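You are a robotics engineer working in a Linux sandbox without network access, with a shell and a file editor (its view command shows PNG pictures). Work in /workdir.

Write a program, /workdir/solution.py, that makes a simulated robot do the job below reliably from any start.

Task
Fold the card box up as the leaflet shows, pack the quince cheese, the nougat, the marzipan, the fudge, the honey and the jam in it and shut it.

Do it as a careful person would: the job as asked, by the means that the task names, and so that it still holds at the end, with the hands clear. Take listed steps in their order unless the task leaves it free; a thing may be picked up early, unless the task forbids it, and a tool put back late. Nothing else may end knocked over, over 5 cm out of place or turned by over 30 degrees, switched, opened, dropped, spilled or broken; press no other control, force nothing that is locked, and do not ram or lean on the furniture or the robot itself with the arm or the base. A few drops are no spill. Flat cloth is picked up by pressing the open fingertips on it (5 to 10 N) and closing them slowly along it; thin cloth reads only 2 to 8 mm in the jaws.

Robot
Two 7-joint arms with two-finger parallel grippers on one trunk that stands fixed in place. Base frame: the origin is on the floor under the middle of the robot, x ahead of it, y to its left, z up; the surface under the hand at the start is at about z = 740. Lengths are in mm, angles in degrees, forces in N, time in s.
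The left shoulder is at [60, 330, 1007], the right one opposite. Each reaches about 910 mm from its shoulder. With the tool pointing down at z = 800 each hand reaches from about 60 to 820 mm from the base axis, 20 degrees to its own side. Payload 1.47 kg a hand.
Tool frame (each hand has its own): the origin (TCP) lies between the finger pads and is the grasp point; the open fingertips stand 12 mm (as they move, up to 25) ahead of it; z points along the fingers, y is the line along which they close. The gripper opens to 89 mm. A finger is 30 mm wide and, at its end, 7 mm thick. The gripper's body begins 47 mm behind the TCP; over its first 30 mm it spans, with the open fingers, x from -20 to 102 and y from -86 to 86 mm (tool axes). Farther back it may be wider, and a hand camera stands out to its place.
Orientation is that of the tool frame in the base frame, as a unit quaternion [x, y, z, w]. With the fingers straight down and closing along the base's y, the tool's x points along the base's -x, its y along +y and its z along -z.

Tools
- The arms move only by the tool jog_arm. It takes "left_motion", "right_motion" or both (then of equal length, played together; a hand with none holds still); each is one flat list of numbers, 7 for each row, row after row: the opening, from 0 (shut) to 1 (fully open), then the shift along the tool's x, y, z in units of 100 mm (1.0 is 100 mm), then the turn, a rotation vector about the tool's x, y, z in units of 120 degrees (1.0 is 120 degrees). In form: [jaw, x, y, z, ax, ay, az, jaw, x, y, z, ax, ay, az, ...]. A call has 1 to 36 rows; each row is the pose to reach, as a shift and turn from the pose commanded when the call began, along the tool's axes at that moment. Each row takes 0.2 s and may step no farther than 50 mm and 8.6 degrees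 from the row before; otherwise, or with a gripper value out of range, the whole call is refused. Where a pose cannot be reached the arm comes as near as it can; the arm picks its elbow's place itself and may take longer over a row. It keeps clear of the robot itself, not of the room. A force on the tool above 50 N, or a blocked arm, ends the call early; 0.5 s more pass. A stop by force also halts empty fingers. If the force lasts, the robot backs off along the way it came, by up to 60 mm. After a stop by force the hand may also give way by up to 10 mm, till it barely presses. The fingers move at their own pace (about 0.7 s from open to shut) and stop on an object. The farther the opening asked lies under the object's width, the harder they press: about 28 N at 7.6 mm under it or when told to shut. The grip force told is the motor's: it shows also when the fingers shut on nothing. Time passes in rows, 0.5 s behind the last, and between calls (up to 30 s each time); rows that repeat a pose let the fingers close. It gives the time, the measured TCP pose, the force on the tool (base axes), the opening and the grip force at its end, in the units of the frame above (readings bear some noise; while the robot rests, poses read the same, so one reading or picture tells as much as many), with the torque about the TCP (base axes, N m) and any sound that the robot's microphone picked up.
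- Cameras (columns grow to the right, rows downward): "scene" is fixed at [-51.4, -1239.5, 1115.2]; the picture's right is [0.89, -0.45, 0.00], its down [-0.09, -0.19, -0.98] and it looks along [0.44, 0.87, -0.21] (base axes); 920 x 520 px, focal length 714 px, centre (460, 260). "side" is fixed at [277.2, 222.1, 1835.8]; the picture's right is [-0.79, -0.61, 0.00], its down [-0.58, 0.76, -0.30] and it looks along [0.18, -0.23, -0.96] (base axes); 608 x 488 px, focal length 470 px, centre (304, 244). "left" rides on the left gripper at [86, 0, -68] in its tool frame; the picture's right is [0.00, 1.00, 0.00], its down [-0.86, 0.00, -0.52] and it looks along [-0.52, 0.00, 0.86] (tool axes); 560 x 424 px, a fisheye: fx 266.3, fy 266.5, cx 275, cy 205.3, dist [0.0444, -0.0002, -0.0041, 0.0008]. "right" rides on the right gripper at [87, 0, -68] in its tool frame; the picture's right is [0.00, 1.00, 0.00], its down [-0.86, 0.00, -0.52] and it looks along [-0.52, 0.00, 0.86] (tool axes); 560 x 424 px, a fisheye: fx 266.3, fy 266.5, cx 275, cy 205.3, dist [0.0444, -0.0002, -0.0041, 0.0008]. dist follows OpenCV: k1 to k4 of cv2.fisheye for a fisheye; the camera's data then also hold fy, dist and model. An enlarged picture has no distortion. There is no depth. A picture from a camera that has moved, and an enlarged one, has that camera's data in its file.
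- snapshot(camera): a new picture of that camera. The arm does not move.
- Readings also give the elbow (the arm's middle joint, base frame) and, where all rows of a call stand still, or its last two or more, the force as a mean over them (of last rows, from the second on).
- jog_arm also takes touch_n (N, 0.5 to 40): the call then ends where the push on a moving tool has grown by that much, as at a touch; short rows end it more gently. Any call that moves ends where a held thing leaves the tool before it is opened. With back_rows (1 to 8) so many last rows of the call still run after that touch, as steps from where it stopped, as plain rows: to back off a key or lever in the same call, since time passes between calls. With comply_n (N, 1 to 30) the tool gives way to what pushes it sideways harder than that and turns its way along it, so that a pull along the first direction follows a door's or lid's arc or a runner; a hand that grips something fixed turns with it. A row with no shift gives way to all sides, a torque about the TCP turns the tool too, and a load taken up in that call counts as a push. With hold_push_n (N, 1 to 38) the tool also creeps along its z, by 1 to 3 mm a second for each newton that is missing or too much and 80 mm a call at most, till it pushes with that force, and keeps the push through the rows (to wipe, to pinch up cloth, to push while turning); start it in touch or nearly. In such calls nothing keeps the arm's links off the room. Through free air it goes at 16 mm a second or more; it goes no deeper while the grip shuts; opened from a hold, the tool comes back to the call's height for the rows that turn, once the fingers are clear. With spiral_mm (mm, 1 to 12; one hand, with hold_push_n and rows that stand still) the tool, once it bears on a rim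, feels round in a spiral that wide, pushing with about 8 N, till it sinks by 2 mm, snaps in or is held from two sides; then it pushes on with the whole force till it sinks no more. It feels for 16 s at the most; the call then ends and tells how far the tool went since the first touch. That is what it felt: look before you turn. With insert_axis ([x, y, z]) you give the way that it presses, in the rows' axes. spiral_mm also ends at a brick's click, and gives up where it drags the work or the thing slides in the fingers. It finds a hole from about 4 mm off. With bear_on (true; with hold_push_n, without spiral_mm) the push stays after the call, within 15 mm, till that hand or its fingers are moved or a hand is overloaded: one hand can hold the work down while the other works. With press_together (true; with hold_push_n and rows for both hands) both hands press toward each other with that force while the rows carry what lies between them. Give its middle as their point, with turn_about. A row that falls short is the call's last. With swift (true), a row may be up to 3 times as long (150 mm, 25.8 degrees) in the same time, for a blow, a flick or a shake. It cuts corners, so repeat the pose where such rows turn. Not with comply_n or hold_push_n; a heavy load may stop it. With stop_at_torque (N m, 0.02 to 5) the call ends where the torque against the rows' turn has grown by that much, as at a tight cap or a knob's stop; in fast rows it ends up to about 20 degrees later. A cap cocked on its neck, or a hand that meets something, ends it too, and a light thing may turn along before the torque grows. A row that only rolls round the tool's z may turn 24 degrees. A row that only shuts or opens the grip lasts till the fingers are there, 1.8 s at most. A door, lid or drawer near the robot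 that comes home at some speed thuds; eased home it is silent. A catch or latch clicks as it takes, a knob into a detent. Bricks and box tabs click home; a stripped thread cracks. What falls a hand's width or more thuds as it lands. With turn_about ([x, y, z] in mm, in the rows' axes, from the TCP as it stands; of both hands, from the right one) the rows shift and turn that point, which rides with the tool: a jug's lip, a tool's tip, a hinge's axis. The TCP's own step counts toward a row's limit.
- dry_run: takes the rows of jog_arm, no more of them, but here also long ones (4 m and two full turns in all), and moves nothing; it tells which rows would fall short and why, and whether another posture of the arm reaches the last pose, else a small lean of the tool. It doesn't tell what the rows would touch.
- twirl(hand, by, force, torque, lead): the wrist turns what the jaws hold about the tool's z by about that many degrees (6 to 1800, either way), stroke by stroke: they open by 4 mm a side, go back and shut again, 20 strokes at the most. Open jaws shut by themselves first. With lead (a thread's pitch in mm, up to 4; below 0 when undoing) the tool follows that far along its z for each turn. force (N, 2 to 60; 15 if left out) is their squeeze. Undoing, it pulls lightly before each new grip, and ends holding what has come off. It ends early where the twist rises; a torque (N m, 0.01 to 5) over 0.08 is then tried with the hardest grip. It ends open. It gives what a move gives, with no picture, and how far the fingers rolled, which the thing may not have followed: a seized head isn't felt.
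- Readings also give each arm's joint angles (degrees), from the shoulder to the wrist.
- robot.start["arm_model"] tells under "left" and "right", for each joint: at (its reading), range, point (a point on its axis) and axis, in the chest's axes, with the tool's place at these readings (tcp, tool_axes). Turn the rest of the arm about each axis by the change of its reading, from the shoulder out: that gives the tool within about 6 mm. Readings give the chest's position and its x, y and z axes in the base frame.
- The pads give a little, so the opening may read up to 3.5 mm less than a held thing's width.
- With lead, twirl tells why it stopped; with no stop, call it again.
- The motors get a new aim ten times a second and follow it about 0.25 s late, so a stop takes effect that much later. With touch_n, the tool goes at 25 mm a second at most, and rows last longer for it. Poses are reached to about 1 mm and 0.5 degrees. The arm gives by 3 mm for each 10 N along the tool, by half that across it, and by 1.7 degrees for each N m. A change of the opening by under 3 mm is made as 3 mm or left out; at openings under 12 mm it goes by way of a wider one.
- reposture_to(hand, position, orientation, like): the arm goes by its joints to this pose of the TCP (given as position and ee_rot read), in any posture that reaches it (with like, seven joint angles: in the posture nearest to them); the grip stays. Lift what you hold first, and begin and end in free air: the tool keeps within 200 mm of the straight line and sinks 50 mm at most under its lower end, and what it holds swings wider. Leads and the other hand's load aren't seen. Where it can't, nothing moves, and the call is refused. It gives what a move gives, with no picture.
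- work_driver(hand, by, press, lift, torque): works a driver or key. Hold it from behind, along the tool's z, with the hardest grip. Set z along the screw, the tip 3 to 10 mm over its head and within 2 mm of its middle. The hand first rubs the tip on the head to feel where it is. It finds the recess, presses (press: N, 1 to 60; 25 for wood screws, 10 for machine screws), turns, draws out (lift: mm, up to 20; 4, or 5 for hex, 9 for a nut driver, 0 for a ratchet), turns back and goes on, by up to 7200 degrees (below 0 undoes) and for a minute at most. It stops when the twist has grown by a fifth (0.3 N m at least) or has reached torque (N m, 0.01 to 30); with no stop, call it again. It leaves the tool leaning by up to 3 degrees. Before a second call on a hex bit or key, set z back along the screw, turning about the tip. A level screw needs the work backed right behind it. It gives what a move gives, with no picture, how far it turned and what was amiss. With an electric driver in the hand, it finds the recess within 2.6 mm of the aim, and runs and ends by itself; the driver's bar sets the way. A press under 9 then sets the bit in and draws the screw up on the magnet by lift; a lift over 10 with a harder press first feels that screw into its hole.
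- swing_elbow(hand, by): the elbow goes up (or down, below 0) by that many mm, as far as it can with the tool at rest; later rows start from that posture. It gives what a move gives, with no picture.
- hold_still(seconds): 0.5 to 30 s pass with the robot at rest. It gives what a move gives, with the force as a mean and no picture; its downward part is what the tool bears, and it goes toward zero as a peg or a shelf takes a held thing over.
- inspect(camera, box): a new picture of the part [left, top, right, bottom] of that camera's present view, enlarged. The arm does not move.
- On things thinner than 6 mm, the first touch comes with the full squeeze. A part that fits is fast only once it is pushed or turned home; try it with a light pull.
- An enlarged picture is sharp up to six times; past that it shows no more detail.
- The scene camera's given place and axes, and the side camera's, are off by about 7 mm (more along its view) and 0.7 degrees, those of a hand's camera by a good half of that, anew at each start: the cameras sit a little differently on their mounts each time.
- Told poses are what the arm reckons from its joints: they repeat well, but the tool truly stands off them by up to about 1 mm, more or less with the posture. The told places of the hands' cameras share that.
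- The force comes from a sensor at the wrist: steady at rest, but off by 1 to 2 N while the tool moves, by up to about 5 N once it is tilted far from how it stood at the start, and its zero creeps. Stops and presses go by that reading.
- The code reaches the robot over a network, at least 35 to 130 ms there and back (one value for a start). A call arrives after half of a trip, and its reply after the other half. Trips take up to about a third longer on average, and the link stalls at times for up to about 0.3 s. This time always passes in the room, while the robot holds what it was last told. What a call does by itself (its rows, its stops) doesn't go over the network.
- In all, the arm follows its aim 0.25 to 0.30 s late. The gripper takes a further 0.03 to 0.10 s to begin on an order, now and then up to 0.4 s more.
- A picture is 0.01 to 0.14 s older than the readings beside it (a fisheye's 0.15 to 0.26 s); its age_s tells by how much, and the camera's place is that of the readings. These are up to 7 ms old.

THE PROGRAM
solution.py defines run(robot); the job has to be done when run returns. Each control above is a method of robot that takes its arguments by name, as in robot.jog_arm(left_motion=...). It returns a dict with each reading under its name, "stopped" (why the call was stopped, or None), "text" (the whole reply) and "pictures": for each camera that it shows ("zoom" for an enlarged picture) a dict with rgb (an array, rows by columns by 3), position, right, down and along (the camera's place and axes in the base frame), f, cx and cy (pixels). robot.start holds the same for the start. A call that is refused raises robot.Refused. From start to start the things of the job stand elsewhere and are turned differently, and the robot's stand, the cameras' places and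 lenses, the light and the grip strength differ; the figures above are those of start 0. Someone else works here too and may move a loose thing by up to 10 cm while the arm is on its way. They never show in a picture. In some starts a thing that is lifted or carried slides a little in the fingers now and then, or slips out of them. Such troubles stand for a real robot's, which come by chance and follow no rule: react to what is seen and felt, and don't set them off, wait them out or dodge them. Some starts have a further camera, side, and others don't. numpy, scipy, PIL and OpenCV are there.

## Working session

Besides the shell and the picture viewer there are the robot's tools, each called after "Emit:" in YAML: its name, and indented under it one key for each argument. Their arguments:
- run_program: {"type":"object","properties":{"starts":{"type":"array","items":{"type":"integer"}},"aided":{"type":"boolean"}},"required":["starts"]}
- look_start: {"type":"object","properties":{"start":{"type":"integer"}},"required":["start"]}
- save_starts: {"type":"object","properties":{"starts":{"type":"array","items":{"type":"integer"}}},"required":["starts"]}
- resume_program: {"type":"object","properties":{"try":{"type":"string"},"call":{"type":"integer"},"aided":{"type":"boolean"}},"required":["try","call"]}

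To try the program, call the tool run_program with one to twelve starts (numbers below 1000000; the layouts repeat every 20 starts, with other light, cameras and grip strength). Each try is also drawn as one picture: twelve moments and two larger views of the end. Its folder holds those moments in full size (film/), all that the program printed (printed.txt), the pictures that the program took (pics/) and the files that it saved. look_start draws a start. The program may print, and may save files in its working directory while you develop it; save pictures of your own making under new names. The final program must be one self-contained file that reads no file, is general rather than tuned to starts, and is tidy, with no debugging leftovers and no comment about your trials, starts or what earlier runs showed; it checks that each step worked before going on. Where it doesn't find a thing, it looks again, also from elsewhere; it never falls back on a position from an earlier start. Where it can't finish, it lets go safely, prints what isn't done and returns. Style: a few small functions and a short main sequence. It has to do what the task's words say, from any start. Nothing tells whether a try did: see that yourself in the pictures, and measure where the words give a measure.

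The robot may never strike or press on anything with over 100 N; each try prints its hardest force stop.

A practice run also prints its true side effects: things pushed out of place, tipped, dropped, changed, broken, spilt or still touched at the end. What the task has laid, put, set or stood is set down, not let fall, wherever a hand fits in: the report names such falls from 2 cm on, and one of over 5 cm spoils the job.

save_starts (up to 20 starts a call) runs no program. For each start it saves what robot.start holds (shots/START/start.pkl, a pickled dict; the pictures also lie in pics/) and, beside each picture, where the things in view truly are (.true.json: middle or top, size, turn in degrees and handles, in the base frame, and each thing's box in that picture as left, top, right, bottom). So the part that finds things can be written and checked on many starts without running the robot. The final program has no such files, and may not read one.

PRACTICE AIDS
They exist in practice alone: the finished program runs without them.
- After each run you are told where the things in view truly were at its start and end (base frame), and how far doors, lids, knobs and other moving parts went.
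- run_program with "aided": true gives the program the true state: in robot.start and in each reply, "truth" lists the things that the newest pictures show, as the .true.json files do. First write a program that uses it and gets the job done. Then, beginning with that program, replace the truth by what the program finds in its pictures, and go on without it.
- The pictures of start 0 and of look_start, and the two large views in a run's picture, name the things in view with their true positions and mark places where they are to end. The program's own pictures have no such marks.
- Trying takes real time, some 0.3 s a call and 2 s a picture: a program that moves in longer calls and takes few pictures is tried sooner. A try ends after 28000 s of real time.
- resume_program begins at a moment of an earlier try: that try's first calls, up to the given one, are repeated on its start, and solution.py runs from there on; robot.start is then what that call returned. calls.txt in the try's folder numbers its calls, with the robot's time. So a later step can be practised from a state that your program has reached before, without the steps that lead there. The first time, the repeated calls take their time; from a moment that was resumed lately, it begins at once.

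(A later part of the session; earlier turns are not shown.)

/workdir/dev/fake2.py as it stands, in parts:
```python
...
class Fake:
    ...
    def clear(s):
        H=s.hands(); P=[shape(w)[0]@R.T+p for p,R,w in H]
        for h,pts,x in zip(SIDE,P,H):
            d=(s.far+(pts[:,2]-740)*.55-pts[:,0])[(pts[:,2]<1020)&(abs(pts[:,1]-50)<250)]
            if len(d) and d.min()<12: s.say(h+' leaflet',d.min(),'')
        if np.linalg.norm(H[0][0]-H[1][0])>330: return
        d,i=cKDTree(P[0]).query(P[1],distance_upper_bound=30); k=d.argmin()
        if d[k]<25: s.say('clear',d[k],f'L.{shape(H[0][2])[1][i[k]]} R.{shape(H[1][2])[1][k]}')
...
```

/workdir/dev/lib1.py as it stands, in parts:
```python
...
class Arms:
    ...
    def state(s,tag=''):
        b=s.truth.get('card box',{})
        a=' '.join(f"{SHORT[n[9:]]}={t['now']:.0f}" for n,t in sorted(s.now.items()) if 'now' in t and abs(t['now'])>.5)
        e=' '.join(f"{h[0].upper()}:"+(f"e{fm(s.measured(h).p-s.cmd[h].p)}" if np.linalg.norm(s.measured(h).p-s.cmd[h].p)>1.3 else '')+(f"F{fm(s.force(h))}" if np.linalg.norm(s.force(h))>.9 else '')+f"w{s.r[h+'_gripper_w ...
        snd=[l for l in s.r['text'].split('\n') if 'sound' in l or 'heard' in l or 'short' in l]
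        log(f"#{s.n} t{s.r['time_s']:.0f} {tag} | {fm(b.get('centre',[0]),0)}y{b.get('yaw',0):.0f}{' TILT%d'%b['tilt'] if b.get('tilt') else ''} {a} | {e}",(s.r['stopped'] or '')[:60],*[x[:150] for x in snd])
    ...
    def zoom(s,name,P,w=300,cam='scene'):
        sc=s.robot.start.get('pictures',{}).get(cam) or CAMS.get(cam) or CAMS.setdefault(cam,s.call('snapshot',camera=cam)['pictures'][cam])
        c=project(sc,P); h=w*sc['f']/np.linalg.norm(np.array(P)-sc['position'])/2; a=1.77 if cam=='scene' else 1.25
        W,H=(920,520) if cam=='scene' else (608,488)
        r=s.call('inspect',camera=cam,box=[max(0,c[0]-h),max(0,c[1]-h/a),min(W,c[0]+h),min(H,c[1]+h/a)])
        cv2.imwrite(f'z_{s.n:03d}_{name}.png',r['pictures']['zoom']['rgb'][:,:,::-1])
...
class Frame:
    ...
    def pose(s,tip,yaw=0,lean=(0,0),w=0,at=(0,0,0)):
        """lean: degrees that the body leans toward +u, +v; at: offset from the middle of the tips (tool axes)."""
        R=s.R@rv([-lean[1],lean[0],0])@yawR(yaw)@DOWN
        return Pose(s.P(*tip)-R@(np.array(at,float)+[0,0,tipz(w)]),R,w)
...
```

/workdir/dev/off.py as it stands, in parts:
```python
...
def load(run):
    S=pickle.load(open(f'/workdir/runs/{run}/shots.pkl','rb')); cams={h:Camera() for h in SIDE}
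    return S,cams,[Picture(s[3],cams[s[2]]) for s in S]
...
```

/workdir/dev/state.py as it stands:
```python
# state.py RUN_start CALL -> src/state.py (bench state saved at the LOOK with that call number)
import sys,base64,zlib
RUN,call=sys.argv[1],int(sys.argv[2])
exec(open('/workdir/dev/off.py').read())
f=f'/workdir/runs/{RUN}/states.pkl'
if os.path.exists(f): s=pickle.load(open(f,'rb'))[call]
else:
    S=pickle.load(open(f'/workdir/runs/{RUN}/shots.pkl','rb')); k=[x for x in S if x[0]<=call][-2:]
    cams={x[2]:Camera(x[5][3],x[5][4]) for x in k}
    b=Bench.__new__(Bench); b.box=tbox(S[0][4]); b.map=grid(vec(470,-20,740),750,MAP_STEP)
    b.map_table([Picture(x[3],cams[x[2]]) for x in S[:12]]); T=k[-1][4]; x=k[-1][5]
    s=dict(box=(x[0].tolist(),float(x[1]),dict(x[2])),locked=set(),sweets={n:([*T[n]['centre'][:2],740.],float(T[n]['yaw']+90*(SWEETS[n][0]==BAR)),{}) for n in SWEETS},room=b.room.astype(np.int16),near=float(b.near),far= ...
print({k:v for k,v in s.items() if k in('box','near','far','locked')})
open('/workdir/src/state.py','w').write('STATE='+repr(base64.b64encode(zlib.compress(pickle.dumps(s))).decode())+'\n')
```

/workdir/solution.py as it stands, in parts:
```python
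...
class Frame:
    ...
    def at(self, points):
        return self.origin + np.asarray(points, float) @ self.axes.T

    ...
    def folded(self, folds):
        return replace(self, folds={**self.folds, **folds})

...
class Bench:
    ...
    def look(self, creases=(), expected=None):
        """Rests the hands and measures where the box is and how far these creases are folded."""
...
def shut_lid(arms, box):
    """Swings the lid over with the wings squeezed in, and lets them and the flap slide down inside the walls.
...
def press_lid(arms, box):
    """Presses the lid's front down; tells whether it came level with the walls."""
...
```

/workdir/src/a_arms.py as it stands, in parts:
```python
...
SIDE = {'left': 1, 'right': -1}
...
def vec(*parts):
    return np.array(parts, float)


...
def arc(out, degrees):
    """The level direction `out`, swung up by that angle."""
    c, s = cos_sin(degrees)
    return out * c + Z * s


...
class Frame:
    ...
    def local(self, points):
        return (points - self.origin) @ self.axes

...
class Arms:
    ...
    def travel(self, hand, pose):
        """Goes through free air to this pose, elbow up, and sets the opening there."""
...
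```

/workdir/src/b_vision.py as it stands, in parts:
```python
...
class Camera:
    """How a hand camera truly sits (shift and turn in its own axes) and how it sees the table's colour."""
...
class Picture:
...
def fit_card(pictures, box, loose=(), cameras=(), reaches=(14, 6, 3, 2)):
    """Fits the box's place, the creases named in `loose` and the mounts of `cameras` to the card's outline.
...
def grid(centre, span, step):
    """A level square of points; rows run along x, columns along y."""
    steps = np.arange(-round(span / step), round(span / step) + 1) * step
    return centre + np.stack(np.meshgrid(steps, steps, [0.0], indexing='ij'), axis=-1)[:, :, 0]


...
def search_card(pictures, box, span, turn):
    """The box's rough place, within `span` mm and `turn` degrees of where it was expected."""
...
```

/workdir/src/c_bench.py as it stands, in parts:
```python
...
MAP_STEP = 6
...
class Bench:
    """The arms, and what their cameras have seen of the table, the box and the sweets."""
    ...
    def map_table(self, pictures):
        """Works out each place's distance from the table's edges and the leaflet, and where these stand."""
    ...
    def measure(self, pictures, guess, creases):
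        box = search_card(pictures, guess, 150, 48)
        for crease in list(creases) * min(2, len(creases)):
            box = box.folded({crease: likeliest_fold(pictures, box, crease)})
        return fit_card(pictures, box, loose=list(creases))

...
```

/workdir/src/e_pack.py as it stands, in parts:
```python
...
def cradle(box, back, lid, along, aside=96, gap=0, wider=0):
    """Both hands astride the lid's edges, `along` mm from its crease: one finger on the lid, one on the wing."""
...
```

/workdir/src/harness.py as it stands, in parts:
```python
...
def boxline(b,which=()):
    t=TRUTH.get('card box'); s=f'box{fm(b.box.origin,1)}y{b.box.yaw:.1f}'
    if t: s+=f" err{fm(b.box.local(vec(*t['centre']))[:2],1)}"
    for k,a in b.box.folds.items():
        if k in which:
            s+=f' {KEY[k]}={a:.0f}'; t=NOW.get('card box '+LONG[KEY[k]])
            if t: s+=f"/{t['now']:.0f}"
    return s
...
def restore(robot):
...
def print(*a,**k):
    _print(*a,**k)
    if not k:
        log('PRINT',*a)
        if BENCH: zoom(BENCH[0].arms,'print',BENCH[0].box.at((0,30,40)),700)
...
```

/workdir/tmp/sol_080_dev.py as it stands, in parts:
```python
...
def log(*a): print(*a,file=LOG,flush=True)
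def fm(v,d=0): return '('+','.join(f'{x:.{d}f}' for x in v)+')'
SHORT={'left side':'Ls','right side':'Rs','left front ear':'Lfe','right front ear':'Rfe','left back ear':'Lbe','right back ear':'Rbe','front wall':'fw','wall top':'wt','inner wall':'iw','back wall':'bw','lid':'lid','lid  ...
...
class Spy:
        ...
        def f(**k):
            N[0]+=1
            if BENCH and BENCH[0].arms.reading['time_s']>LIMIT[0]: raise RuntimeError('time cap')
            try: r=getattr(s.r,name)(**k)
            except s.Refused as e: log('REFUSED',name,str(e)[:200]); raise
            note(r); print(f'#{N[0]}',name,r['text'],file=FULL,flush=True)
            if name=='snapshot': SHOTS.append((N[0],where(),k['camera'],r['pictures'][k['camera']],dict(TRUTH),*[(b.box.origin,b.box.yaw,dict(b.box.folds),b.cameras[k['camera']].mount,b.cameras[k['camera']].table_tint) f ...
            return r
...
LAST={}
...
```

```bash
cd /workdir; cat > dev/state2.py <<'E'
# state2.py RUN_start CALL : bench state rebuilt from the pictures of an unaided run (packed, before shutting)
import sys,base64,zlib,json
RUN,call=sys.argv[1],int(sys.argv[2])
exec(open('/workdir/dev/off.py').read())
def pic(p,cams):
    d=json.load(open(p[:-4]+'.json')); d={k:(np.array(v) if isinstance(v,list) else v) for k,v in d.items()}; d['rgb']=cv2.imread(p)[:,:,::-1]
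    return Picture(d,cams['left' if 'left' in p else 'right'])
num=lambda p:int(os.path.basename(p)[:3])
P=sorted(p for p in glob.glob(f'/workdir/runs/{RUN}/pics/*.png') if num(p))
b=Bench.__new__(Bench); b.cameras=cams={h:Camera() for h in SIDE}; b.box=Frame(vec(470,-20,740)); b.map=grid(b.box.origin,750,MAP_STEP)
pics=[pic(p,cams) for p in P[:12]]
b.box,share=fit_card(pics,search_card(pics[1::6],b.box,260,64),cameras=list(cams.values())); b.map_table(pics)
folds={**{k:90 for k in [('side',1),('side',-1),('ear',1,-1),('ear',-1,-1),'front','rim','inner']},('ear',1,1):93,('ear',-1,1):93,('wing',1):63,('wing',-1):63,'flap':97,'back':37,'lid':6}
g=replace(b.packing_place,folds=folds); print('z',b.box.origin[2],'place',g.origin,b.near,b.far)
pp=[pic(p,cams) for p in P if num(p)<=call][-2:] if 0 else [pic(p,cams) for p in [q for q in P if num(q)<=call][-2:]]
g,sh=b.measure(pp,g,()); g,sh=b.measure(pp,g,['back','lid']); print(g,sh)
s=dict(box=(g.origin.tolist(),float(g.yaw),dict(g.folds)),sweets={},room=b.room.astype(np.int16),near=float(b.near),far=float(b.far),cams={h:(c.mount,c.table_tint) for h,c in cams.items()})
open('/workdir/src/state.py','w').write('STATE='+repr(base64.b64encode(zlib.compress(pickle.dumps(s))).decode())+'\n')
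E
python3 dev/state2.py 089_start132 565; grep -n "def feel_table" -A16 src/d_fold.py; sed -n 1,40p src/b_vision.py; cat dev/sum; cat runs/089_start132/pics/563_left.json | head -c 600
```

```text
z 740.0 place [365.  20. 740.] 236.0 650.0
Frame(origin=array([365. ,  21.5, 740. ]), yaw=np.float64(-89.23740113016947), folds={('side', 1): 90, ('side', -1): 90, ('ear', 1, -1): 90, ('ear', -1, -1): 90, 'front': 90, 'rim': 90, 'inner': 90, ('ear', 1, 1): 93, ('ear', -1, 1): 93, ('wing', 1): 63, ('wing', -1): 63, 'flap': 97, 'back': np.float64(37.839933166887064), 'lid': np.float64(5.753525268001912)}, size=()) 0.9174917491749175
5:def feel_table(bench):
6-    """Touches the blank to learn the table's height."""
7-    arms, box = bench.arms, bench.box
8-    arms.travel('right', box.pose((0, -40, 100), -30))
9-    if not arms.go({'right': box.pose((0, -40, -20), -30)}, touch=3):
10-        raise Failed('the table was not felt')
11-    level = arms.measured('right').p[2] - finger_reach(0) - CARD
12-    bench.box = replace(box, origin=vec(*box.origin[:2], level))
13-
14-
15-def way_to(box, goal):
16-    return [box.toward(goal, part) for part in np.linspace(0, 1, 7)[1:]]
17-
18-
19-def is_at(box, goal):
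20-    return np.linalg.norm(box.origin - goal.origin) < 20 and abs(box.yaw - goal.yaw) < 4
21-


# ---------------------------------------------------------------- the card

def card_panels():
    """Each panel's parent, a point of its crease, the way it extends from there, and its flat outline."""
    def both_sides(*half):
        return list(half) + [(-u, v) for u, v in reversed(half)]

    panels = {
        'base': (None, (0, 0), V, both_sides((106.5, -91.5), (106.5, 91.5))),
        'front': ('base', (0, -91.5), -V, both_sides((106.5, -91.5), (106.5, -142.6))),
        'rim': ('front', (0, -142.6), -V, both_sides((104, -142.6), (104, -149.6))),
        'inner': ('rim', (0, -149.6), -V,
                  both_sides((104, -149.6), (101, -198), (76, -198), (76, -201), (42, -201), (42, -198))),
        'back': ('base', (0, 91.5), V, both_sides((106.5, 91.5), (106.5, 142.5))),
        'lid': ('back', (0, 142.5), V, both_sides((102, 142.5), (102, 315.5))),
        'flap': ('lid', (0, 315.5), V, both_sides((97.5, 315.5), (85.5, 359))),
    }
    ear = [(109, 88), (155.6, 88), (155.6, 127), (145.5, 147), (109, 147)]
    wing = [(102, 149.5), (117, 155.5), (133, 174), (144.5, 197), (144.5, 293), (102, 309)]
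    for s in (1, -1):
        panels['side', s] = ('base', (s * 106.5, 0), s * U,
                             [(s * 106.5, -88), (s * 157.6, -88), (s * 157.6, 88), (s * 106.5, 88)])
        panels['wing', s] = ('lid', (s * 102, 0), s * U, [(s * u, v) for u, v in wing])
        for e in (1, -1):
            panels['ear', s, e] = (('side', s), (0, e * 88), e * V, [(s * u, e * v) for u, v in ear])
    return panels


def along_edges(outline, step=5):
    """Points round an outline, and the direction of the edge at each."""
    corners = np.array(outline, float)
    points, directions = [], []
    for a, b in zip(corners, np.roll(corners, -1, axis=0)):
        count = int(np.ceil(np.linalg.norm(b - a) / step))
        points += [a + (b - a) * k / count for k in range(count)]
        directions += [(b - a) / np.linalg.norm(b - a)] * count
    return np.pad(points, ((0, 0), (0, 1))), np.pad(directions, ((0, 0), (0, 1)))

#!/bin/bash
# sum RUN : short view of each start of a run
for r in /workdir/runs/$1*; do echo "== $(basename $r)"; grep -E "^(SURVEY|PRINT|EXC|REFUSED)|passed its|blocked|out of reach|TILT([3-9]|[0-9][0-9])|j[1-7]=" $r/log.txt | cut -c1-200 | head -${2:-14}
grep -E "^LOOK" $r/log.txt | awk '{s=""; for(i=6;i<=NF;i++) s=s" "$i; if(s!="") printf "[%s%s]",$3,s} END{print ""}'; grep -c heard $r/log.txt; grep -E "shut_lid" $r/log.txt | sed -n '3p;$p' | cut -c1-60; donecat: runs/089_start132/pics/563_left.json: No such file or directory
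```

```bash
cd /workdir; for r in runs/080_start92 runs/081_start115 runs/081_start103; do echo $r; grep -n "shut_lid\|press_lid" $r/log.txt | cut -c1-210; grep LOOK $r/log.txt | tail -2; done
```

```text
runs/080_start92
443:#537 t1094 shut_lid:1321 T | (363,22)y-91  | L:w0 R:w0 
444:#538 t1096 shut_lid:1321 T | (363,22)y-91  | L:w0 R:w0 
445:#539 t1098 shut_lid:1322 | (363,22)y-91  | L:w56 R:w55 
446:#540 t1100 shut_lid:1323 | (363,22)y-91  | L:w56 R:F(-0,-2,0)w55 
447:#541 t1103 shut_lid:1324 | (363,22)y-91 TILT2 bw=79 Lw=100 lid=9 Rw=100 | L:e(0,3,1)F(0,6,-1)w38 R:e(0,-2,0)F(0,-6,-0)w38 
448:#542 t1107 shut_lid:1326 | (355,23)y-91 Lw=104 lid=68 Rw=105 | L:e(-1,2,1)F(-2,6,1)w40 R:e(0,-2,0)F(0,-7,-0)w40 
449:#543 t1108 shut_lid:1328 | (355,23)y-91 Lw=87 Rw=88 | L:w66 R:w67 
450:#544 t1110 shut_lid:1329 | (355,23)y-91 lid=89 | L:F(-0,2,2)w74 R:F(-1,-1,1)w74 
451:#545 t1112 shut_lid:1330 | (355,23)y-91  | L:w74 R:w74 
459:#556 t1133 press_lid:1342 T | (355,23)y-91  | L:w0 R:w0 
460:#557 t1138 press_lid:1343 | (355,23)y-91  | L:w0 R:F(-0,0,2)w0 
LOOK #536 0.83 box(363.0,22.5,740.0)y-91.1 err(0.5,-0.0) bw=35 lid=7
LOOK #555 0.95 box(354.2,23.2,740.0)y-90.7 err(0.2,0.8) Rw=90/88 Lw=90/88 bw=91 lid=88/89
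runs/081_start115
455:#550 t1080 shut_lid:1321 T | (400,24)y-91  | L:w0 R:w0 
456:#551 t1082 shut_lid:1321 T | (400,24)y-91  | L:w0 R:w0 
457:#552 t1085 shut_lid:1322 | (400,24)y-91  | L:w54 R:w55 
458:#553 t1086 shut_lid:1323 | (400,24)y-91  | L:w54 R:w55 
459:#554 t1089 shut_lid:1324 | (403,24)y-91 TILT2 bw=80 Lw=97 lid=9 Rw=102 | L:e(-1,3,-1)F(-0,6,-1)w38 R:e(0,-2,-0)F(0,-4,-1)w38 
460:#555 t1092 shut_lid:1326 | (395,25)y-91 Lw=101 lid=67 | L:e(-0,3,1)F(-0,7,-0)w40 R:e(-0,-2,1)F(0,-5,1)w40 
461:#556 t1094 shut_lid:1328 | (395,25)y-91 Lw=87 lid=63 Rw=87 | L:w66 R:w66 
462:#557 t1097 shut_lid:1329 | (395,25)y-91 lid=89 | L:F(0,1,1)w74 R:w76 
463:#558 t1098 shut_lid:1330 | (395,25)y-91  | L:w74 R:w76 
471:#569 t1119 press_lid:1342 T | (395,25)y-91  | L:w0 R:w0 
472:#570 t1124 press_lid:1343 | (395,25)y-91  | L:w0 R:F(-0,0,3)w0 
LOOK #549 0.88 box(401.5,25.2,740.1)y-90.7 err(1.3,-1.5) bw=36 lid=7
LOOK #568 0.84 box(396.1,26.2,740.1)y-90.6 err(1.2,-1.1) Rw=90/88 Lw=90/88 bw=90 lid=82/89
runs/081_start103
426:#523 t1004 shut_lid:1321 T | (315,23)y-91  | L:w0 R:w0 
427:#524 t1006 shut_lid:1321 T | (315,23)y-91  | L:w0 R:F(-1,1,1)w0 
428:#525 t1008 shut_lid:1322 | (315,23)y-91  | L:w55 R:F(-1,1,1)w54 
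429:#526 t1010 shut_lid:1323 | (315,23)y-91  | L:w55 R:F(-1,1,0)w54 
430:#527 t1014 shut_lid:1324 | (320,23)y-91 Lw=101 lid=18 Rw=102 | L:e(1,3,2)F(0,8,3)w37 R:e(0,-2,1)F(-1,-5,2)w38 
431:#528 t1017 shut_lid:1326 | (314,22)y-91 lid=64 Rw=105 | L:F(0,4,1)w42 R:e(-1,-1,0)F(-2,-4,2)w40 
432:#529 t1018 shut_lid:1328 | (314,23)y-91 Lw=88 Rw=88 | L:w67 R:F(-1,1,1)w66 
433:#530 t1020 shut_lid:1329 | (314,23)y-91 lid=89 | L:w76 R:F(-1,0,2)w74 
434:#531 t1021 shut_lid:1330 | (314,23)y-91  | L:w76 R:w74 
442:#542 t1040 press_lid:1342 T | (314,23)y-91  | L:w0 R:w0 
443:#543 t1046 press_lid:1343 | (314,23)y-91  | L:w0 R:F(-1,1,2)w0 
LOOK #522 0.73 box(315.7,22.6,739.4)y-91.3 err(-0.4,-0.7) bw=36 lid=8
LOOK #541 0.94 box(313.9,21.6,739.4)y-91.0 err(-1.4,0.1) Rw=90/88 Lw=90/88 bw=90 lid=90/89
```

```bash
cd /workdir; cp solution.py tmp/final_088.py; cat > src/exp.py <<'E'
ALL=['back','lid',('wing',1),('wing',-1)]
def angles(): log('TRUE',{SHORT.get(n[9:],n):(round(t['now'],1) if 'now' in t else None,[round(x,1) for x in t['centre']]) for n,t in NOW.items() if 'card box' in n})
def experiment(robot):
    b=restore(robot); LAST.clear(); log(boxline(b,('back','lid'))); angles()
    shut_lid(b.arms,b.box); angles()
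    b.box=b.box.folded(dict.fromkeys(ALL,90)); b.look(ALL)
    zoom(b.arms,'after',b.box.at((0,0,50)),330); angles()
    log('PRESS',press_lid(b.arms,b.box))
    zoom(b.arms,'pressed',b.box.at((0,0,50)),330); angles()
    b.look(ALL)
E
dev/mk exp
```

```text
(no output)
```

Emit:
resume_program:
  try: "089_start132"
  call: 565
  aided: true

```text
start 132: the program ran to its end; ended at 1111 s after 0 calls; force stops 0; side effects: none; picture: runs/090_start132/film.png
truly, at the start (base frame, mm): card box middle [454.0, -89.0, 741.0], turned 3.0 degrees; quince cheese middle [453.0, 378.0, 750.0], turned 92.0 degrees; card box inside top [454.0, -88.0, 743.0], turned 3.0 degrees; nougat middle [586.0, 395.0, 749.0], turned -114.0 degrees; marzipan middle [321.0, 329.0, 749.0], turned 149.0 degrees; fudge middle [345.0, -466.0, 750.0], turned 64.0 degrees; honey middle [506.0, -345.0, 751.0], turned 87.0 degrees; jam middle [404.0, -340.0, 751.0], turned 59.0 degrees; card box wall top middle [460.0, -235.0, 741.0], turned to -0.0 degrees (shut 90.0, open 0.0); card box inner wall middle [462.0, -264.0, 741.0], turned to -0.0 degrees (shut 90.0, open 0.0); card box front wall middle [459.0, -206.0, 741.0], turned to -0.0 degrees (shut 90.0, open 0.0); card box right front ear middle [591.0, -201.0, 741.0], turned to -0.0 degrees (shut 90.0, open 0.0); card box left front ear middle [327.0, -213.0, 741.0], turned to -0.0 degrees (shut 90.0, open 0.0); card box right side middle [586.0, -83.0, 741.0], turned to 0.0 degrees (shut 90.0, open 0.0); card box left lid wing middle [321.0, 138.0, 741.0], turned to 0.0 degrees (shut 90.0, open 0.0); card box lid middle [443.0, 140.0, 741.0], turned to 0.0 degrees (shut 90.0, open 0.0)
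truly, at the end (base frame, mm): card box middle [362.0, 23.0, 741.0], turned -90.0 degrees; quince cheese middle [410.0, -27.0, 753.0], turned 1.0 degrees; card box inside top [364.0, 23.0, 743.0], turned -90.0 degrees; nougat middle [402.0, 31.0, 752.0], turned 90.0 degrees; marzipan middle [404.0, 81.0, 752.0], turned 90.0 degrees; fudge middle [323.0, 85.0, 753.0], turned -180.0 degrees; honey middle [323.0, 21.0, 754.0], turned 163.0 degrees; jam middle [325.0, -37.0, 754.0], turned 30.0 degrees; card box left lid wing middle [548.0, 134.0, 847.0], turned to 62.0 degrees (shut 90.0, open 0.0); card box left side middle [363.0, 130.0, 767.0], turned to 89.6 degrees (shut 90.0, open 0.0); card box right lid wing middle [548.0, -90.0, 846.0], turned to 58.0 degrees (shut 90.0, open 0.0); card box right side middle [362.0, -83.0, 767.0], turned to 89.8 degrees (shut 90.0, open 0.0); card box left back ear middle [448.0, 101.0, 767.0], turned to 95.0 degrees (shut 90.0, open 0.0); card box left front ear middle [274.0, 101.0, 767.0], turned to 89.6 degrees (shut 90.0, open 0.0); card box right back ear middle [446.0, -55.0, 767.0], turned to 97.9 degrees (shut 90.0, open 0.0); card box right front ear middle [274.0, -54.0, 767.0], turned to 89.6 degrees (shut 90.0, open 0.0)
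truly, parts that move: card box wall top turns from 90 (shut) to 0 (open) degrees: -0 at the start, -0 to 116.6 on the way, 88.1 at the end; card box inner wall turns from 90 (shut) to 0 (open) degrees: -0 at the start, -0 to 108.6 on the way, 91.1 at the end; card box front wall turns from 90 (shut) to 0 (open) degrees: -0 at the start, -0 to 90.3 on the way, 89.4 at the end; card box right front ear turns from 90 (shut) to 0 (open) degrees: -0 at the start, -24.3 to 146.7 on the way, 89.6 at the end; card box left front ear turns from 90 (shut) to 0 (open) degrees: -0 at the start, -25.8 to 145.5 on the way, 89.6 at the end; card box right side turns from 90 (shut) to 0 (open) degrees: 0 at the start, 0 to 145 on the way, 89.8 at the end; card box left lid wing turns from 90 (shut) to 0 (open) degrees: 0 at the start, 0 to 113.1 on the way, 62 at the end; card box lid turns from 90 (shut) to 0 (open) degrees: 0 at the start, -1.2 to 18.5 on the way, 5.6 at the end
```

```bash
cd /workdir; ls runs/090_start132; cat runs/090_start132/log.txt | cut -c1-400; cat runs/090_start132/printed.txt
```

```text
calls.txt
film
film.png
full.txt
log.txt
pics
printed.txt
shots.pkl
solution.py
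box(365.0,21.5,740.0)y-89.2 err(-1.5,-3.0) bw=38 lid=6
EXC Traceback (most recent call last):
  File "solution.py", line 1487, in run
    try: (globals().get('experiment') or _run)(Spy(robot))
         ~~~~~~~~~~~~~~~~~~~~~~~~~~~~~~~~~~~~~^^^^^^^^^^^^
  File "solution.py", line 1494, in experiment
    b=restore(robot); LAST.clear(); log(boxline(b,('back','lid'))); angles()
                                                                    ~~~~~~^^
  File "solution.py", line 1492, in angles
    def angles(): log('TRUE',{SHORT.get(n[9:],n):(round(t['now'],1) if 'now' in t else None,[round(x,1) for x in t['centre']]) for n,t in NOW.items() if 'card box' in n})
                                                                                                                 ~^^^^^^^^^^
KeyError: 'centre'
```

```bash
cd /workdir; python3 - <<'E'
import re
s=open('src/exp.py').read()
s=s.replace("[round(x,1) for x in t['centre']]) for n,t in NOW.items() if 'card box' in n})","[round(x) for x in t['centre']]) for n,t in NOW.items() if 'card box' in n and 'centre' in t and not any(w in n for w in ('side','front ear'))})")
open('src/exp.py','w').write(s)
E
dev/mk exp
```

```text
(no output)
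```

Emit:
resume_program:
  try: "089_start132"
  call: 565
  aided: true

```text
start 132: the program ran to its end; ended at 1166 s after 31 calls; force stops 0; side effects: none; picture: runs/091_start132/film.png
truly, at the start (base frame, mm): card box middle [454.0, -89.0, 741.0], turned 3.0 degrees; quince cheese middle [453.0, 378.0, 750.0], turned 92.0 degrees; card box inside top [454.0, -88.0, 743.0], turned 3.0 degrees; nougat middle [586.0, 395.0, 749.0], turned -114.0 degrees; marzipan middle [321.0, 329.0, 749.0], turned 149.0 degrees; fudge middle [345.0, -466.0, 750.0], turned 64.0 degrees; honey middle [506.0, -345.0, 751.0], turned 87.0 degrees; jam middle [404.0, -340.0, 751.0], turned 59.0 degrees; card box wall top middle [460.0, -235.0, 741.0], turned to -0.0 degrees (shut 90.0, open 0.0); card box inner wall middle [462.0, -264.0, 741.0], turned to -0.0 degrees (shut 90.0, open 0.0); card box front wall middle [459.0, -206.0, 741.0], turned to -0.0 degrees (shut 90.0, open 0.0); card box right front ear middle [591.0, -201.0, 741.0], turned to -0.0 degrees (shut 90.0, open 0.0); card box left front ear middle [327.0, -213.0, 741.0], turned to -0.0 degrees (shut 90.0, open 0.0); card box right side middle [586.0, -83.0, 741.0], turned to 0.0 degrees (shut 90.0, open 0.0); card box left lid wing middle [321.0, 138.0, 741.0], turned to 0.0 degrees (shut 90.0, open 0.0); card box lid middle [443.0, 140.0, 741.0], turned to 0.0 degrees (shut 90.0, open 0.0)
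truly, at the end (base frame, mm): card box middle [363.0, 22.0, 742.0], turned -91.0 degrees; quince cheese middle [410.0, -28.0, 753.0], turned 0.0 degrees; card box inside top [365.0, 22.0, 743.0], turned -91.0 degrees; nougat middle [403.0, 30.0, 752.0], turned 89.0 degrees; marzipan middle [405.0, 79.0, 752.0], turned 89.0 degrees; fudge middle [324.0, 84.0, 753.0], turned 180.0 degrees; honey middle [323.0, 20.0, 754.0], turned 163.0 degrees; jam middle [325.0, -37.0, 754.0], turned 29.0 degrees; card box left lid wing middle [367.0, 125.0, 794.0], turned to 87.8 degrees (shut 90.0, open 0.0); card box left side middle [364.0, 129.0, 767.0], turned to 89.8 degrees (shut 90.0, open 0.0); card box right lid wing middle [364.0, -80.0, 794.0], turned to 87.8 degrees (shut 90.0, open 0.0); card box right side middle [361.0, -84.0, 767.0], turned to 89.8 degrees (shut 90.0, open 0.0); card box left back ear middle [453.0, 99.0, 767.0], turned to 89.4 degrees (shut 90.0, open 0.0); card box lid middle [373.0, 22.0, 813.0], turned to 80.0 degrees (shut 90.0, open 0.0); card box lid flap middle [284.0, 24.0, 812.0], turned to 89.7 degrees (shut 90.0, open 0.0); card box right back ear middle [450.0, -57.0, 767.0], turned to 89.4 degrees (shut 90.0, open 0.0)
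truly, parts that move: card box wall top turns from 90 (shut) to 0 (open) degrees: -0 at the start, -0 to 95.2 on the way, 95 at the end; card box inner wall turns from 90 (shut) to 0 (open) degrees: -0 at the start, -0 to 91.1 on the way, 84.2 at the end; card box front wall turns from 90 (shut) to 0 (open) degrees: -0 at the start, -0 to 89.5 on the way, 89.5 at the end; card box right front ear turns from 90 (shut) to 0 (open) degrees: -0 at the start, -0 to 89.6 on the way, 89.6 at the end; card box left front ear turns from 90 (shut) to 0 (open) degrees: -0 at the start, -0 to -0 on the way, -0 at the end; card box right side turns from 90 (shut) to 0 (open) degrees: 0 at the start, 0 to 89.8 on the way, 89.8 at the end; card box left lid wing turns from 90 (shut) to 0 (open) degrees: 0 at the start, 0 to 109 on the way, 87.8 at the end; card box lid turns from 90 (shut) to 0 (open) degrees: 0 at the start, 0 to 80.3 on the way, 80 at the end
```

```bash
cd /workdir; r=$(ls -d runs/091*); ls $r; cat $r/log.txt | cut -c1-400
```

```text
calls.txt
film
film.png
full.txt
log.txt
pics
printed.txt
shots.pkl
solution.py
states.pkl
z_021_after.png
z_025_pressed.png
box(365.0,21.5,740.0)y-89.2 err(-1.5,-3.0) bw=38 lid=6
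TRUE {'card box': (None, [362, 23, 741]), 'Lw': (62.0, [548, 134, 847]), 'Rw': (58.0, [548, -90, 846]), 'Lbe': (95.0, [448, 101, 767]), 'Rbe': (97.9, [446, -55, 767]), 'wt': (88.1, [274, 24, 793]), 'iw': (91.1, [278, 24, 768])}
#1 t1113 shut_lid:1321 T | (362,23)y-90 bw=38 Lbe=95 Lw=62 Ls=90 lid=6 flap=95 Rw=58 Rs=90 | L:w0 R:w0 
#2 t1114 shut_lid:1321 T | (362,23)y-90 Rbe=98 | L:w0 R:F(0,-0,2)w0 
#3 t1117 shut_lid:1322 | (362,23)y-90  | L:w55 R:F(0,-1,3)w55 
#4 t1119 shut_lid:1323 | (362,24)y-90  | L:w55 R:F(0,-2,3)w55 
#5 t1122 shut_lid:1324 | (367,24)y-90 Lw=104 lid=14 Rw=93 | L:e(0,4,1)F(-0,7,2)w38 R:e(1,-4,2)F(1,-8,4)w38 
#6 t1125 shut_lid:1326 | (367,23)y-90 Lw=109 lid=69 | L:e(-0,3,-0)F(-1,8,0)w41 R:e(1,-3,1)F(0,-8,4)w41 
#7 t1127 shut_lid:1328 | (367,22)y-90 Lw=88 Rw=88 | L:w66 R:F(0,-1,2)w66 
#8 t1129 shut_lid:1329 | (367,23)y-90 Lbe=89 lid=80 flap=90 Rbe=89 | L:e(8,-7,19)F(1,-8,36)w87 R:e(9,9,20)F(4,8,37)w87 
#9 t1130 shut_lid:1330 | (367,23)y-90  | L:e(8,-1,13)F(4,1,23)w80 R:e(8,1,14)F(4,-5,27)w80 
TRUE {'card box': (None, [367, 23, 741]), 'Rw': (87.8, [370, -80, 794]), 'Lw': (87.8, [369, 125, 794]), 'lid': (80.2, [377, 23, 813]), 'Rbe': (89.4, [455, -55, 767]), 'Lbe': (89.4, [455, 101, 767]), 'flap': (89.8, [288, 22, 812])}
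#10 t1133 rest:620 | (367,23)y-90 wt=95 | L:w89 R:e(7,1,14)F(4,-5,26)w80 
#12 t1137 rest:621 | (367,23)y-90 fw=89 iw=84 | L:w0 R:e(7,1,14)F(4,-5,27)w80 
#12 t1137 rest:621 T | (367,23)y-90  | L:w0 R:e(7,1,14)F(4,-5,27)w80 
#13 t1140 rest:620 | (364,22)y-91 lid=76 flap=95 | L:w0 R:F(1,-1,2)w89 
#15 t1144 rest:621 | (364,22)y-91  | L:w0 R:w0 
#15 t1144 rest:621 T | (364,22)y-91  | L:w0 R:w0 
LOOK #19 0.97 box(365.3,22.6,740.0)y-90.7 err(0.6,-1.3) Rw=90/88 Lw=90/88 bw=91 lid=78/76
TRUE {'card box': (None, [364, 22, 742]), 'Lw': (87.8, [364, 125, 795]), 'Rw': (87.8, [361, -80, 795]), 'Lbe': (90.1, [453, 99, 767]), 'lid': (75.7, [371, 22, 813]), 'flap': (94.8, [283, 24, 813]), 'Rbe': (90.1, [450, -57, 767])}
#22 t1153 press_lid:1342 T | (364,22)y-91 Rfe=90 | L:w0 R:w0 
#23 t1157 press_lid:1343 | (363,22)y-91 lid=80 flap=90 | L:w0 R:F(1,0,2)w0 stopped in row 3 (right hand): the force on the tool changed by as muc
PRESS False
TRUE {'card box': (None, [363, 22, 742]), 'flap': (89.7, [285, 24, 812]), 'lid': (80.1, [373, 22, 813]), 'wt': (95.0, [274, 24, 792]), 'iw': (84.2, [278, 24, 767]), 'fw': (89.4, [271, 24, 767]), 'Lw': (87.8, [367, 125, 794]), 'Rw': (87.8, [364, -80, 794])}
#26 t1159 rest:620 | (363,22)y-91  | L:w0 R:e(-2,0,-1)w0 
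#27 t1163 rest:621 T | (363,22)y-91  | L:w0 R:w0 
LOOK #31 0.97 box(365.1,22.6,740.0)y-90.6 err(0.6,-2.1) Rw=89/88 Lw=90/88 bw=87 lid=81/80
```

View /workdir/runs/091_start132/z_021_after.png

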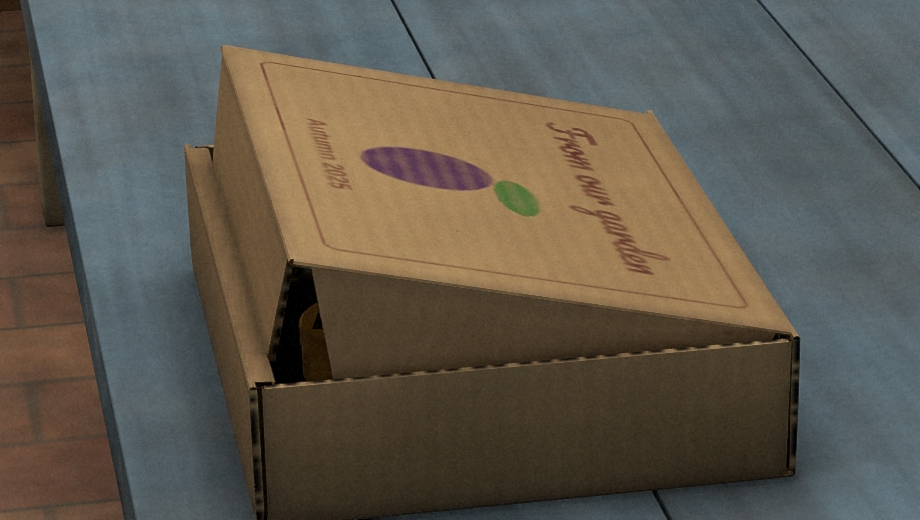

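```bash
cd /workdir; cat > src/exp.py <<'E'
ALL=['back','lid',('wing',1),('wing',-1)]
def geo(tag=''):
    c=TRUTH['card box']; f=Frame(vec(*c['centre'][:2],740),c['yaw']); s=f"GEO {tag} box{fm(c['centre'])} tilt{c.get('tilt')}"
    for n in ('lid','lid flap','back wall','left lid wing','left back ear'):
        t=NOW.get('card box '+n)
        if t: s+=f" {SHORT[n]}={t['now']:.1f}{fm(f.local(vec(*t['centre']))[1:])}"
    t=NOW.get('card box lid')
    if t:
        v,z=f.local(vec(*t['centre']))[1:]; B=np.arange(30,100,.1); a=np.radians(B); sl=np.radians(B+t['now'])
        e=(91.5+51*np.cos(a)+86.5*np.cos(sl)-v)**2+(1.5+51*np.sin(a)+86.5*np.sin(sl)-z)**2; b=B[e.argmin()]
        fl=TRUTH.get('card box lid flap',{'now':95})['now']
        tip=vec(0,91.5,1.5)+51*arc(V,b)+173*arc(V,b+t['now'])+43*arc(V,b+t['now']+fl)
        s+=f' b={b:.1f} tip{fm(tip[1:],1)}'
    log(s)
def start_lid(arms, box):
    def go(speed, *stages, touch=None, **options):
        poses = [cradle(box, *stage, **options) for stage in stages]
        r=arms.go({hand: [pose[hand] for pose in poses] for hand in SIDE}, speed, touch); geo(str(stages[-1])); return r
    back, lid = box.folds['back'], box.folds['lid']
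    for hand, side in SIDE.items():
        arms.travel(hand, box.pose((-side * 240, 100, 170), 90 + side * 250, (-side * 25, 0)))
    go(200, (back, lid, 97, 150, 8))
    go(80, (back, lid, 97, 120, 6), (back, lid, 97, 112, 2))
    go(80, *[(angle, lid + more, *rest) for angle, more, *rest in
             ((50, 2, 125, 112), (62, 4, 142, 108), (62, 4, 142), (75, 7, 134)) if angle > back])
    go(80, (87, lid + 11, 127), *[(88, angle, along) for angle, along in
                                  ((26, 128), (36, 130), (48, 133), (58, 133), (68, 132)) if angle > lid + 11])
    go(30, *[(88, 68, 132)] * 3, wider=25)
    return go
def experiment(robot):
    b=restore(robot); LAST.clear(); arms=b.arms
    go=start_lid(arms,b.box)
    for st in ((88,70,129),(88,72,126),(88,74,123),(88,76,120),(88,78,118),(88,80,118),(89,84,120),(90,90,122)):
        if go(40,st,wider=25,touch=10): break
    zoom(b.arms,'after',b.box.at((0,0,50)),330); geo()
E
dev/mk exp
```

```text
(no output)
```

Emit:
resume_program:
  try: "089_start132"
  call: 565
  aided: true

```text
start 132: the program ran to its end; ended at 1135 s after 16 calls; force stops 0; side effects: sweets box lid is still touched; picture: runs/092_start132/film.png
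truly, at the start (base frame, mm): card box middle [454.0, -89.0, 741.0], turned 3.0 degrees; quince cheese middle [453.0, 378.0, 750.0], turned 92.0 degrees; card box inside top [454.0, -88.0, 743.0], turned 3.0 degrees; nougat middle [586.0, 395.0, 749.0], turned -114.0 degrees; marzipan middle [321.0, 329.0, 749.0], turned 149.0 degrees; fudge middle [345.0, -466.0, 750.0], turned 64.0 degrees; honey middle [506.0, -345.0, 751.0], turned 87.0 degrees; jam middle [404.0, -340.0, 751.0], turned 59.0 degrees; card box wall top middle [460.0, -235.0, 741.0], turned to -0.0 degrees (shut 90.0, open 0.0); card box inner wall middle [462.0, -264.0, 741.0], turned to -0.0 degrees (shut 90.0, open 0.0); card box front wall middle [459.0, -206.0, 741.0], turned to -0.0 degrees (shut 90.0, open 0.0); card box right front ear middle [591.0, -201.0, 741.0], turned to -0.0 degrees (shut 90.0, open 0.0); card box left front ear middle [327.0, -213.0, 741.0], turned to -0.0 degrees (shut 90.0, open 0.0); card box right side middle [586.0, -83.0, 741.0], turned to 0.0 degrees (shut 90.0, open 0.0); card box left lid wing middle [321.0, 138.0, 741.0], turned to 0.0 degrees (shut 90.0, open 0.0); card box lid middle [443.0, 140.0, 741.0], turned to 0.0 degrees (shut 90.0, open 0.0)
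truly, at the end (base frame, mm): card box middle [365.0, 22.0, 741.0], turned -90.0 degrees; quince cheese middle [413.0, -28.0, 753.0], turned 1.0 degrees; card box inside top [367.0, 22.0, 743.0], turned -90.0 degrees; nougat middle [405.0, 29.0, 752.0], turned 90.0 degrees; marzipan middle [407.0, 79.0, 752.0], turned 90.0 degrees; fudge middle [326.0, 83.0, 753.0], turned -179.0 degrees; honey middle [325.0, 19.0, 754.0], turned 163.0 degrees; jam middle [328.0, -38.0, 754.0], turned 30.0 degrees; card box right lid wing middle [364.0, -81.0, 795.0], turned to 87.8 degrees (shut 90.0, open 0.0); card box left lid wing middle [364.0, 124.0, 795.0], turned to 87.8 degrees (shut 90.0, open 0.0); card box left side middle [365.0, 128.0, 767.0], turned to 89.7 degrees (shut 90.0, open 0.0); card box right side middle [365.0, -85.0, 767.0], turned to 89.8 degrees (shut 90.0, open 0.0); card box right front ear middle [277.0, -56.0, 767.0], turned to 89.6 degrees (shut 90.0, open 0.0); card box lid middle [372.0, 22.0, 813.0], turned to 75.5 degrees (shut 90.0, open 0.0); card box right back ear middle [449.0, -57.0, 767.0], turned to 97.9 degrees (shut 90.0, open 0.0); card box left back ear middle [451.0, 100.0, 767.0], turned to 95.6 degrees (shut 90.0, open 0.0)
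truly, parts that move: card box wall top turns from 90 (shut) to 0 (open) degrees: -0 at the start, -0 to 88.1 on the way, 88.1 at the end; card box inner wall turns from 90 (shut) to 0 (open) degrees: -0 at the start, -0 to 91.1 on the way, 91.1 at the end; card box front wall turns from 90 (shut) to 0 (open) degrees: -0 at the start, -0 to -0 on the way, -0 at the end; card box right front ear turns from 90 (shut) to 0 (open) degrees: -0 at the start, -0 to 89.6 on the way, 89.6 at the end; card box left front ear turns from 90 (shut) to 0 (open) degrees: -0 at the start, -0 to -0 on the way, -0 at the end; card box right side turns from 90 (shut) to 0 (open) degrees: 0 at the start, 0 to 89.8 on the way, 89.8 at the end; card box left lid wing turns from 90 (shut) to 0 (open) degrees: 0 at the start, 0 to 110.1 on the way, 87.8 at the end; card box lid turns from 90 (shut) to 0 (open) degrees: 0 at the start, 0 to 75.5 on the way, 75.5 at the end
```

```bash
cd /workdir; r=$(ls -d runs/092*); tail -n +7 $r/log.txt | cut -c1-230
```

```text
#5 t1123 start_lid:1514 | (366,24)y-90 bw=79 Lw=104 lid=12 Rw=93 | L:e(1,4,0)F(-1,8,1)w37 R:e(1,-4,1)F(2,-8,3)w37 
GEO (75, np.float64(12.753525268001912), 134) box(366,24,741) tilt0 lid=12.2(99,138) flap=95.2(75,222) bw=79.4(96,27) Lw=104.4(79,141) Lbe=94.9(86,27) b=79.2 tip(54.1,219.6)
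#6 t1127 start_lid:1516 | (366,22)y-90 Lw=110 lid=69 Rw=97 | L:e(-0,3,-1)F(0,8,-1)w40 R:e(0,-3,0)F(0,-9,5)w42 
GEO (88, 68, 132) box(366,22,741) tilt0 lid=69.0(10,83) flap=95.2(-76,92) Lw=110.1(1,66) Lbe=95.1(86,27) b=90.4 tip(-82.2,71.9)
#7 t1128 start_lid:1518 | (366,22)y-90 Lw=88 Rw=88 | L:w66 R:F(0,-1,2)w66 
GEO (88, 68, 132) box(366,22,741) tilt0 lid=69.5(9,82) flap=95.2(-77,91) Lw=87.7(-1,64) Lbe=95.1(85,27) b=90.8 tip(-82.9,69.2)
#8 t1129 experiment:1524 | (366,22)y-90  | L:w66 R:F(0,-1,2)w66 
GEO (88, 70, 129) box(366,22,741) tilt0 lid=69.5(9,82) flap=95.2(-77,91) Lw=87.7(-1,64) Lbe=95.1(85,27) b=90.8 tip(-82.9,69.2)
#9 t1130 experiment:1524 | (366,22)y-90  | L:w66 R:F(0,-1,2)w66 
GEO (88, 72, 126) box(366,22,741) tilt0 lid=69.5(9,82) flap=95.2(-77,91) Lw=87.7(-1,64) Lbe=95.1(85,27) b=90.8 tip(-82.9,69.2)
#10 t1131 experiment:1524 | (366,22)y-90 lid=71 | L:w69 R:F(0,-1,4)w66 
GEO (88, 74, 123) box(366,22,741) tilt0 lid=71.4(8,79) flap=95.2(-78,85) Lw=87.7(-1,61) Lbe=95.1(85,27) b=90.9 tip(-83.4,63.1)
#11 t1132 experiment:1524 | (366,22)y-90  | L:w69 R:F(0,-2,3)w70 
GEO (88, 76, 120) box(366,22,741) tilt0 lid=72.7(8,77) flap=95.2(-79,81) Lw=87.7(-1,59) Lbe=95.1(85,27) b=90.8 tip(-83.5,59.5)
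#12 t1133 experiment:1524 | (366,22)y-90 lid=75 | L:w69 R:F(0,-1,3)w70 
GEO (88, 78, 118) box(366,22,741) tilt0 lid=75.1(7,74) flap=95.2(-80,74) Lw=87.8(-1,55) Lbe=95.1(85,27) b=90.6 tip(-83.5,52.8)
#13 t1134 experiment:1524 | (366,22)y-90  | L:e(2,1,2)F(0,2,5)w70 R:e(2,-0,3)F(0,-3,9)w70 
GEO (88, 80, 118) box(366,22,741) tilt0 lid=75.5(7,74) flap=94.9(-80,74) Lw=87.8(-1,55) Lbe=95.1(85,27) b=90.3 tip(-83.4,52.5)
#14 t1135 experiment:1524 | (365,22)y-90  | L:F(0,1,2)w72 R:F(1,-1,2)w82 stopped in row 2 (right hand): the force on the tool changed by as muc
GEO (89, 84, 120) box(365,22,741) tilt0 lid=75.5(7,73) flap=95.3(-80,73) Lw=87.8(-1,55) Lbe=95.6(86,27) b=90.7 tip(-83.5,51.2)
GEO  box(365,22,741) tilt0 lid=75.5(7,73) Lw=87.8(-1,55) Lbe=95.6(86,27) b=90.7 tip(-83.5,51.2)
```

```bash
cd /workdir; python3 - <<'E'
import glob,re,pickle
for r in sorted(glob.glob('runs/07[6-8]_*')+glob.glob('runs/08[01]_*')):
    L=open(r+'/log.txt').read().split('\n')
    idx=[i for i,l in enumerate(L) if 'shut_lid' in l]
    if len(idx)<9: continue
    last={}
    for l in L[:idx[0]+2]:
        if l.startswith('#'):
            for k,v in re.findall(r' (flap|Lbe|Rbe)=(\d+)',l): last[k]=v
    look=[l for l in L[:idx[0]] if l.startswith('LOOK')]
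    err=re.search(r'err\(([^)]*)\)',look[-1])[1] if look else ''
    s=''
    xs=[int(re.search(r'\| \((\d+),',L[i])[1]) for i in idx[:9]]
    for i in idx[4:8]:
        s+=' |'+' '.join(re.findall(r'((?:bw|flap|Lbe|Rbe|lid)=\d+)',L[i]))
    print(r[5:],last.get('flap'),last.get('Lbe'),last.get('Rbe'),'ev',err.split(',')[-1],'dx',[x-xs[0] for x in xs[4:8]],s)
E
```

```text
077_start44 97 97 95 ev -0.3 dx [0, -2, -2, -2]  |lid=10 |lid=69 | |lid=89
078_start22 96 98 95 ev 0.4 dx [-1, -2, -2, -2]  |lid=10 |lid=67 | |lid=89
078_start28 97 97 97 ev 0.9 dx [2, -4, -4, -4]  |lid=9 |lid=67 | |lid=89
078_start32 97 98 98 ev 1.0 dx [3, -7, -7, -7]  |bw=79 lid=9 |lid=67 | |lid=89
078_start43 96 96 98 ev 0.6 dx [3, -2, -2, -2]  |lid=12 |lid=65 | |lid=88
078_start50 97 97 95 ev 1.8 dx [0, -5, -5, -6]  |lid=9 |lid=65 | |lid=89
078_start67 97 97 98 ev 0.8 dx [3, -6, -6, -6]  |bw=80 lid=9 |lid=67 | |lid=89
080_start80 98 97 95 ev 1.7 dx [2, -5, -5, -5]  |lid=10 |lid=67 |lid=64 |lid=89
080_start81 97 97 98 ev 1.0 dx [4, -3, -3, -3]  |lid=9 |lid=67 | |lid=89
080_start84 97 98 96 ev 1.2 dx [3, -6, -6, -6]  |bw=81 lid=9 |lid=67 |lid=64 |lid=89
080_start85 97 96 97 ev 0.6 dx [4, -2, -2, -3]  |lid=9 |lid=67 |lid=64 |lid=89
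080_start86 97 98 96 ev 2.3 dx [1, -7, -7, -7]  |lid=10 |lid=68 | |lid=88
080_start89 97 98 95 ev 1.0 dx [5, -2, -2, -2]  |bw=77 lid=15 |lid=66 | |lid=89
080_start91 97 98 97 ev -0.0 dx [5, -1, -1, -1]  |lid=16 |lid=66 | |lid=88
080_start92 97 97 98 ev -0.0 dx [0, -8, -8, -8]  |bw=79 lid=9 |lid=68 | |lid=89
080_start95 97 96 96 ev -0.1 dx [2, -2, -2, -2]  |lid=10 |lid=67 | |lid=89
080_start96 96 96 96 ev -0.4 dx [1, -1, -1, -1]  |lid=10 |lid=68 | |lid=89
080_start98 97 99 98 ev 0.6 dx [2, -3, -3, -3]  |bw=82 lid=10 |lid=68 | |lid=89
080_start99 97 102 96 ev 1.9 dx [2, -11, -11, -11]  |bw=80 lid=9 |lid=67 | |lid=88
081_start102 96 96 96 ev 0.4 dx [2, -8, -8, -8]  |bw=80 lid=9 |lid=66 |lid=63 |lid=89
081_start103 98 96 99 ev -0.7 dx [5, -1, -1, -1]  |lid=18 |lid=64 | |lid=89
081_start105 97 98 98 ev 0.6 dx [-2, -6, -6, -6]  |bw=80 lid=9 |lid=65 |lid=64 |lid=89
081_start107 98 98 97 ev 1.1 dx [5, -3, -3, -3]  |lid=9 |lid=67 | |lid=89
081_start108 96 97 99 ev 0.3 dx [4, -1, -1, -2]  |lid=9 |lid=67 |lid=65 |lid=88
081_start110 97 96 95 ev 0.8 dx [3, -5, -5, -6]  |bw=79 lid=9 |lid=66 | |lid=89
081_start113 97 98 98 ev 2.8 dx [0, -7, -7, -7]  |lid=10 |lid=66 | |lid=89
081_start115 97 97 95 ev -1.5 dx [3, -5, -5, -5]  |bw=80 lid=9 |lid=67 |lid=63 |lid=89
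081_start116 97 98 96 ev 1.1 dx [0, -3, -4, -4]  |bw=80 lid=9 |lid=68 | |lid=88
081_start117 97 96 96 ev -0.3 dx [5, 2, 1, 1]  |lid=14 |lid=67 | |lid=89
081_start119 97 97 95 ev -0.7 dx [3, 0, 0, 0]  |bw=80 lid=10 |lid=67 | |lid=89
```

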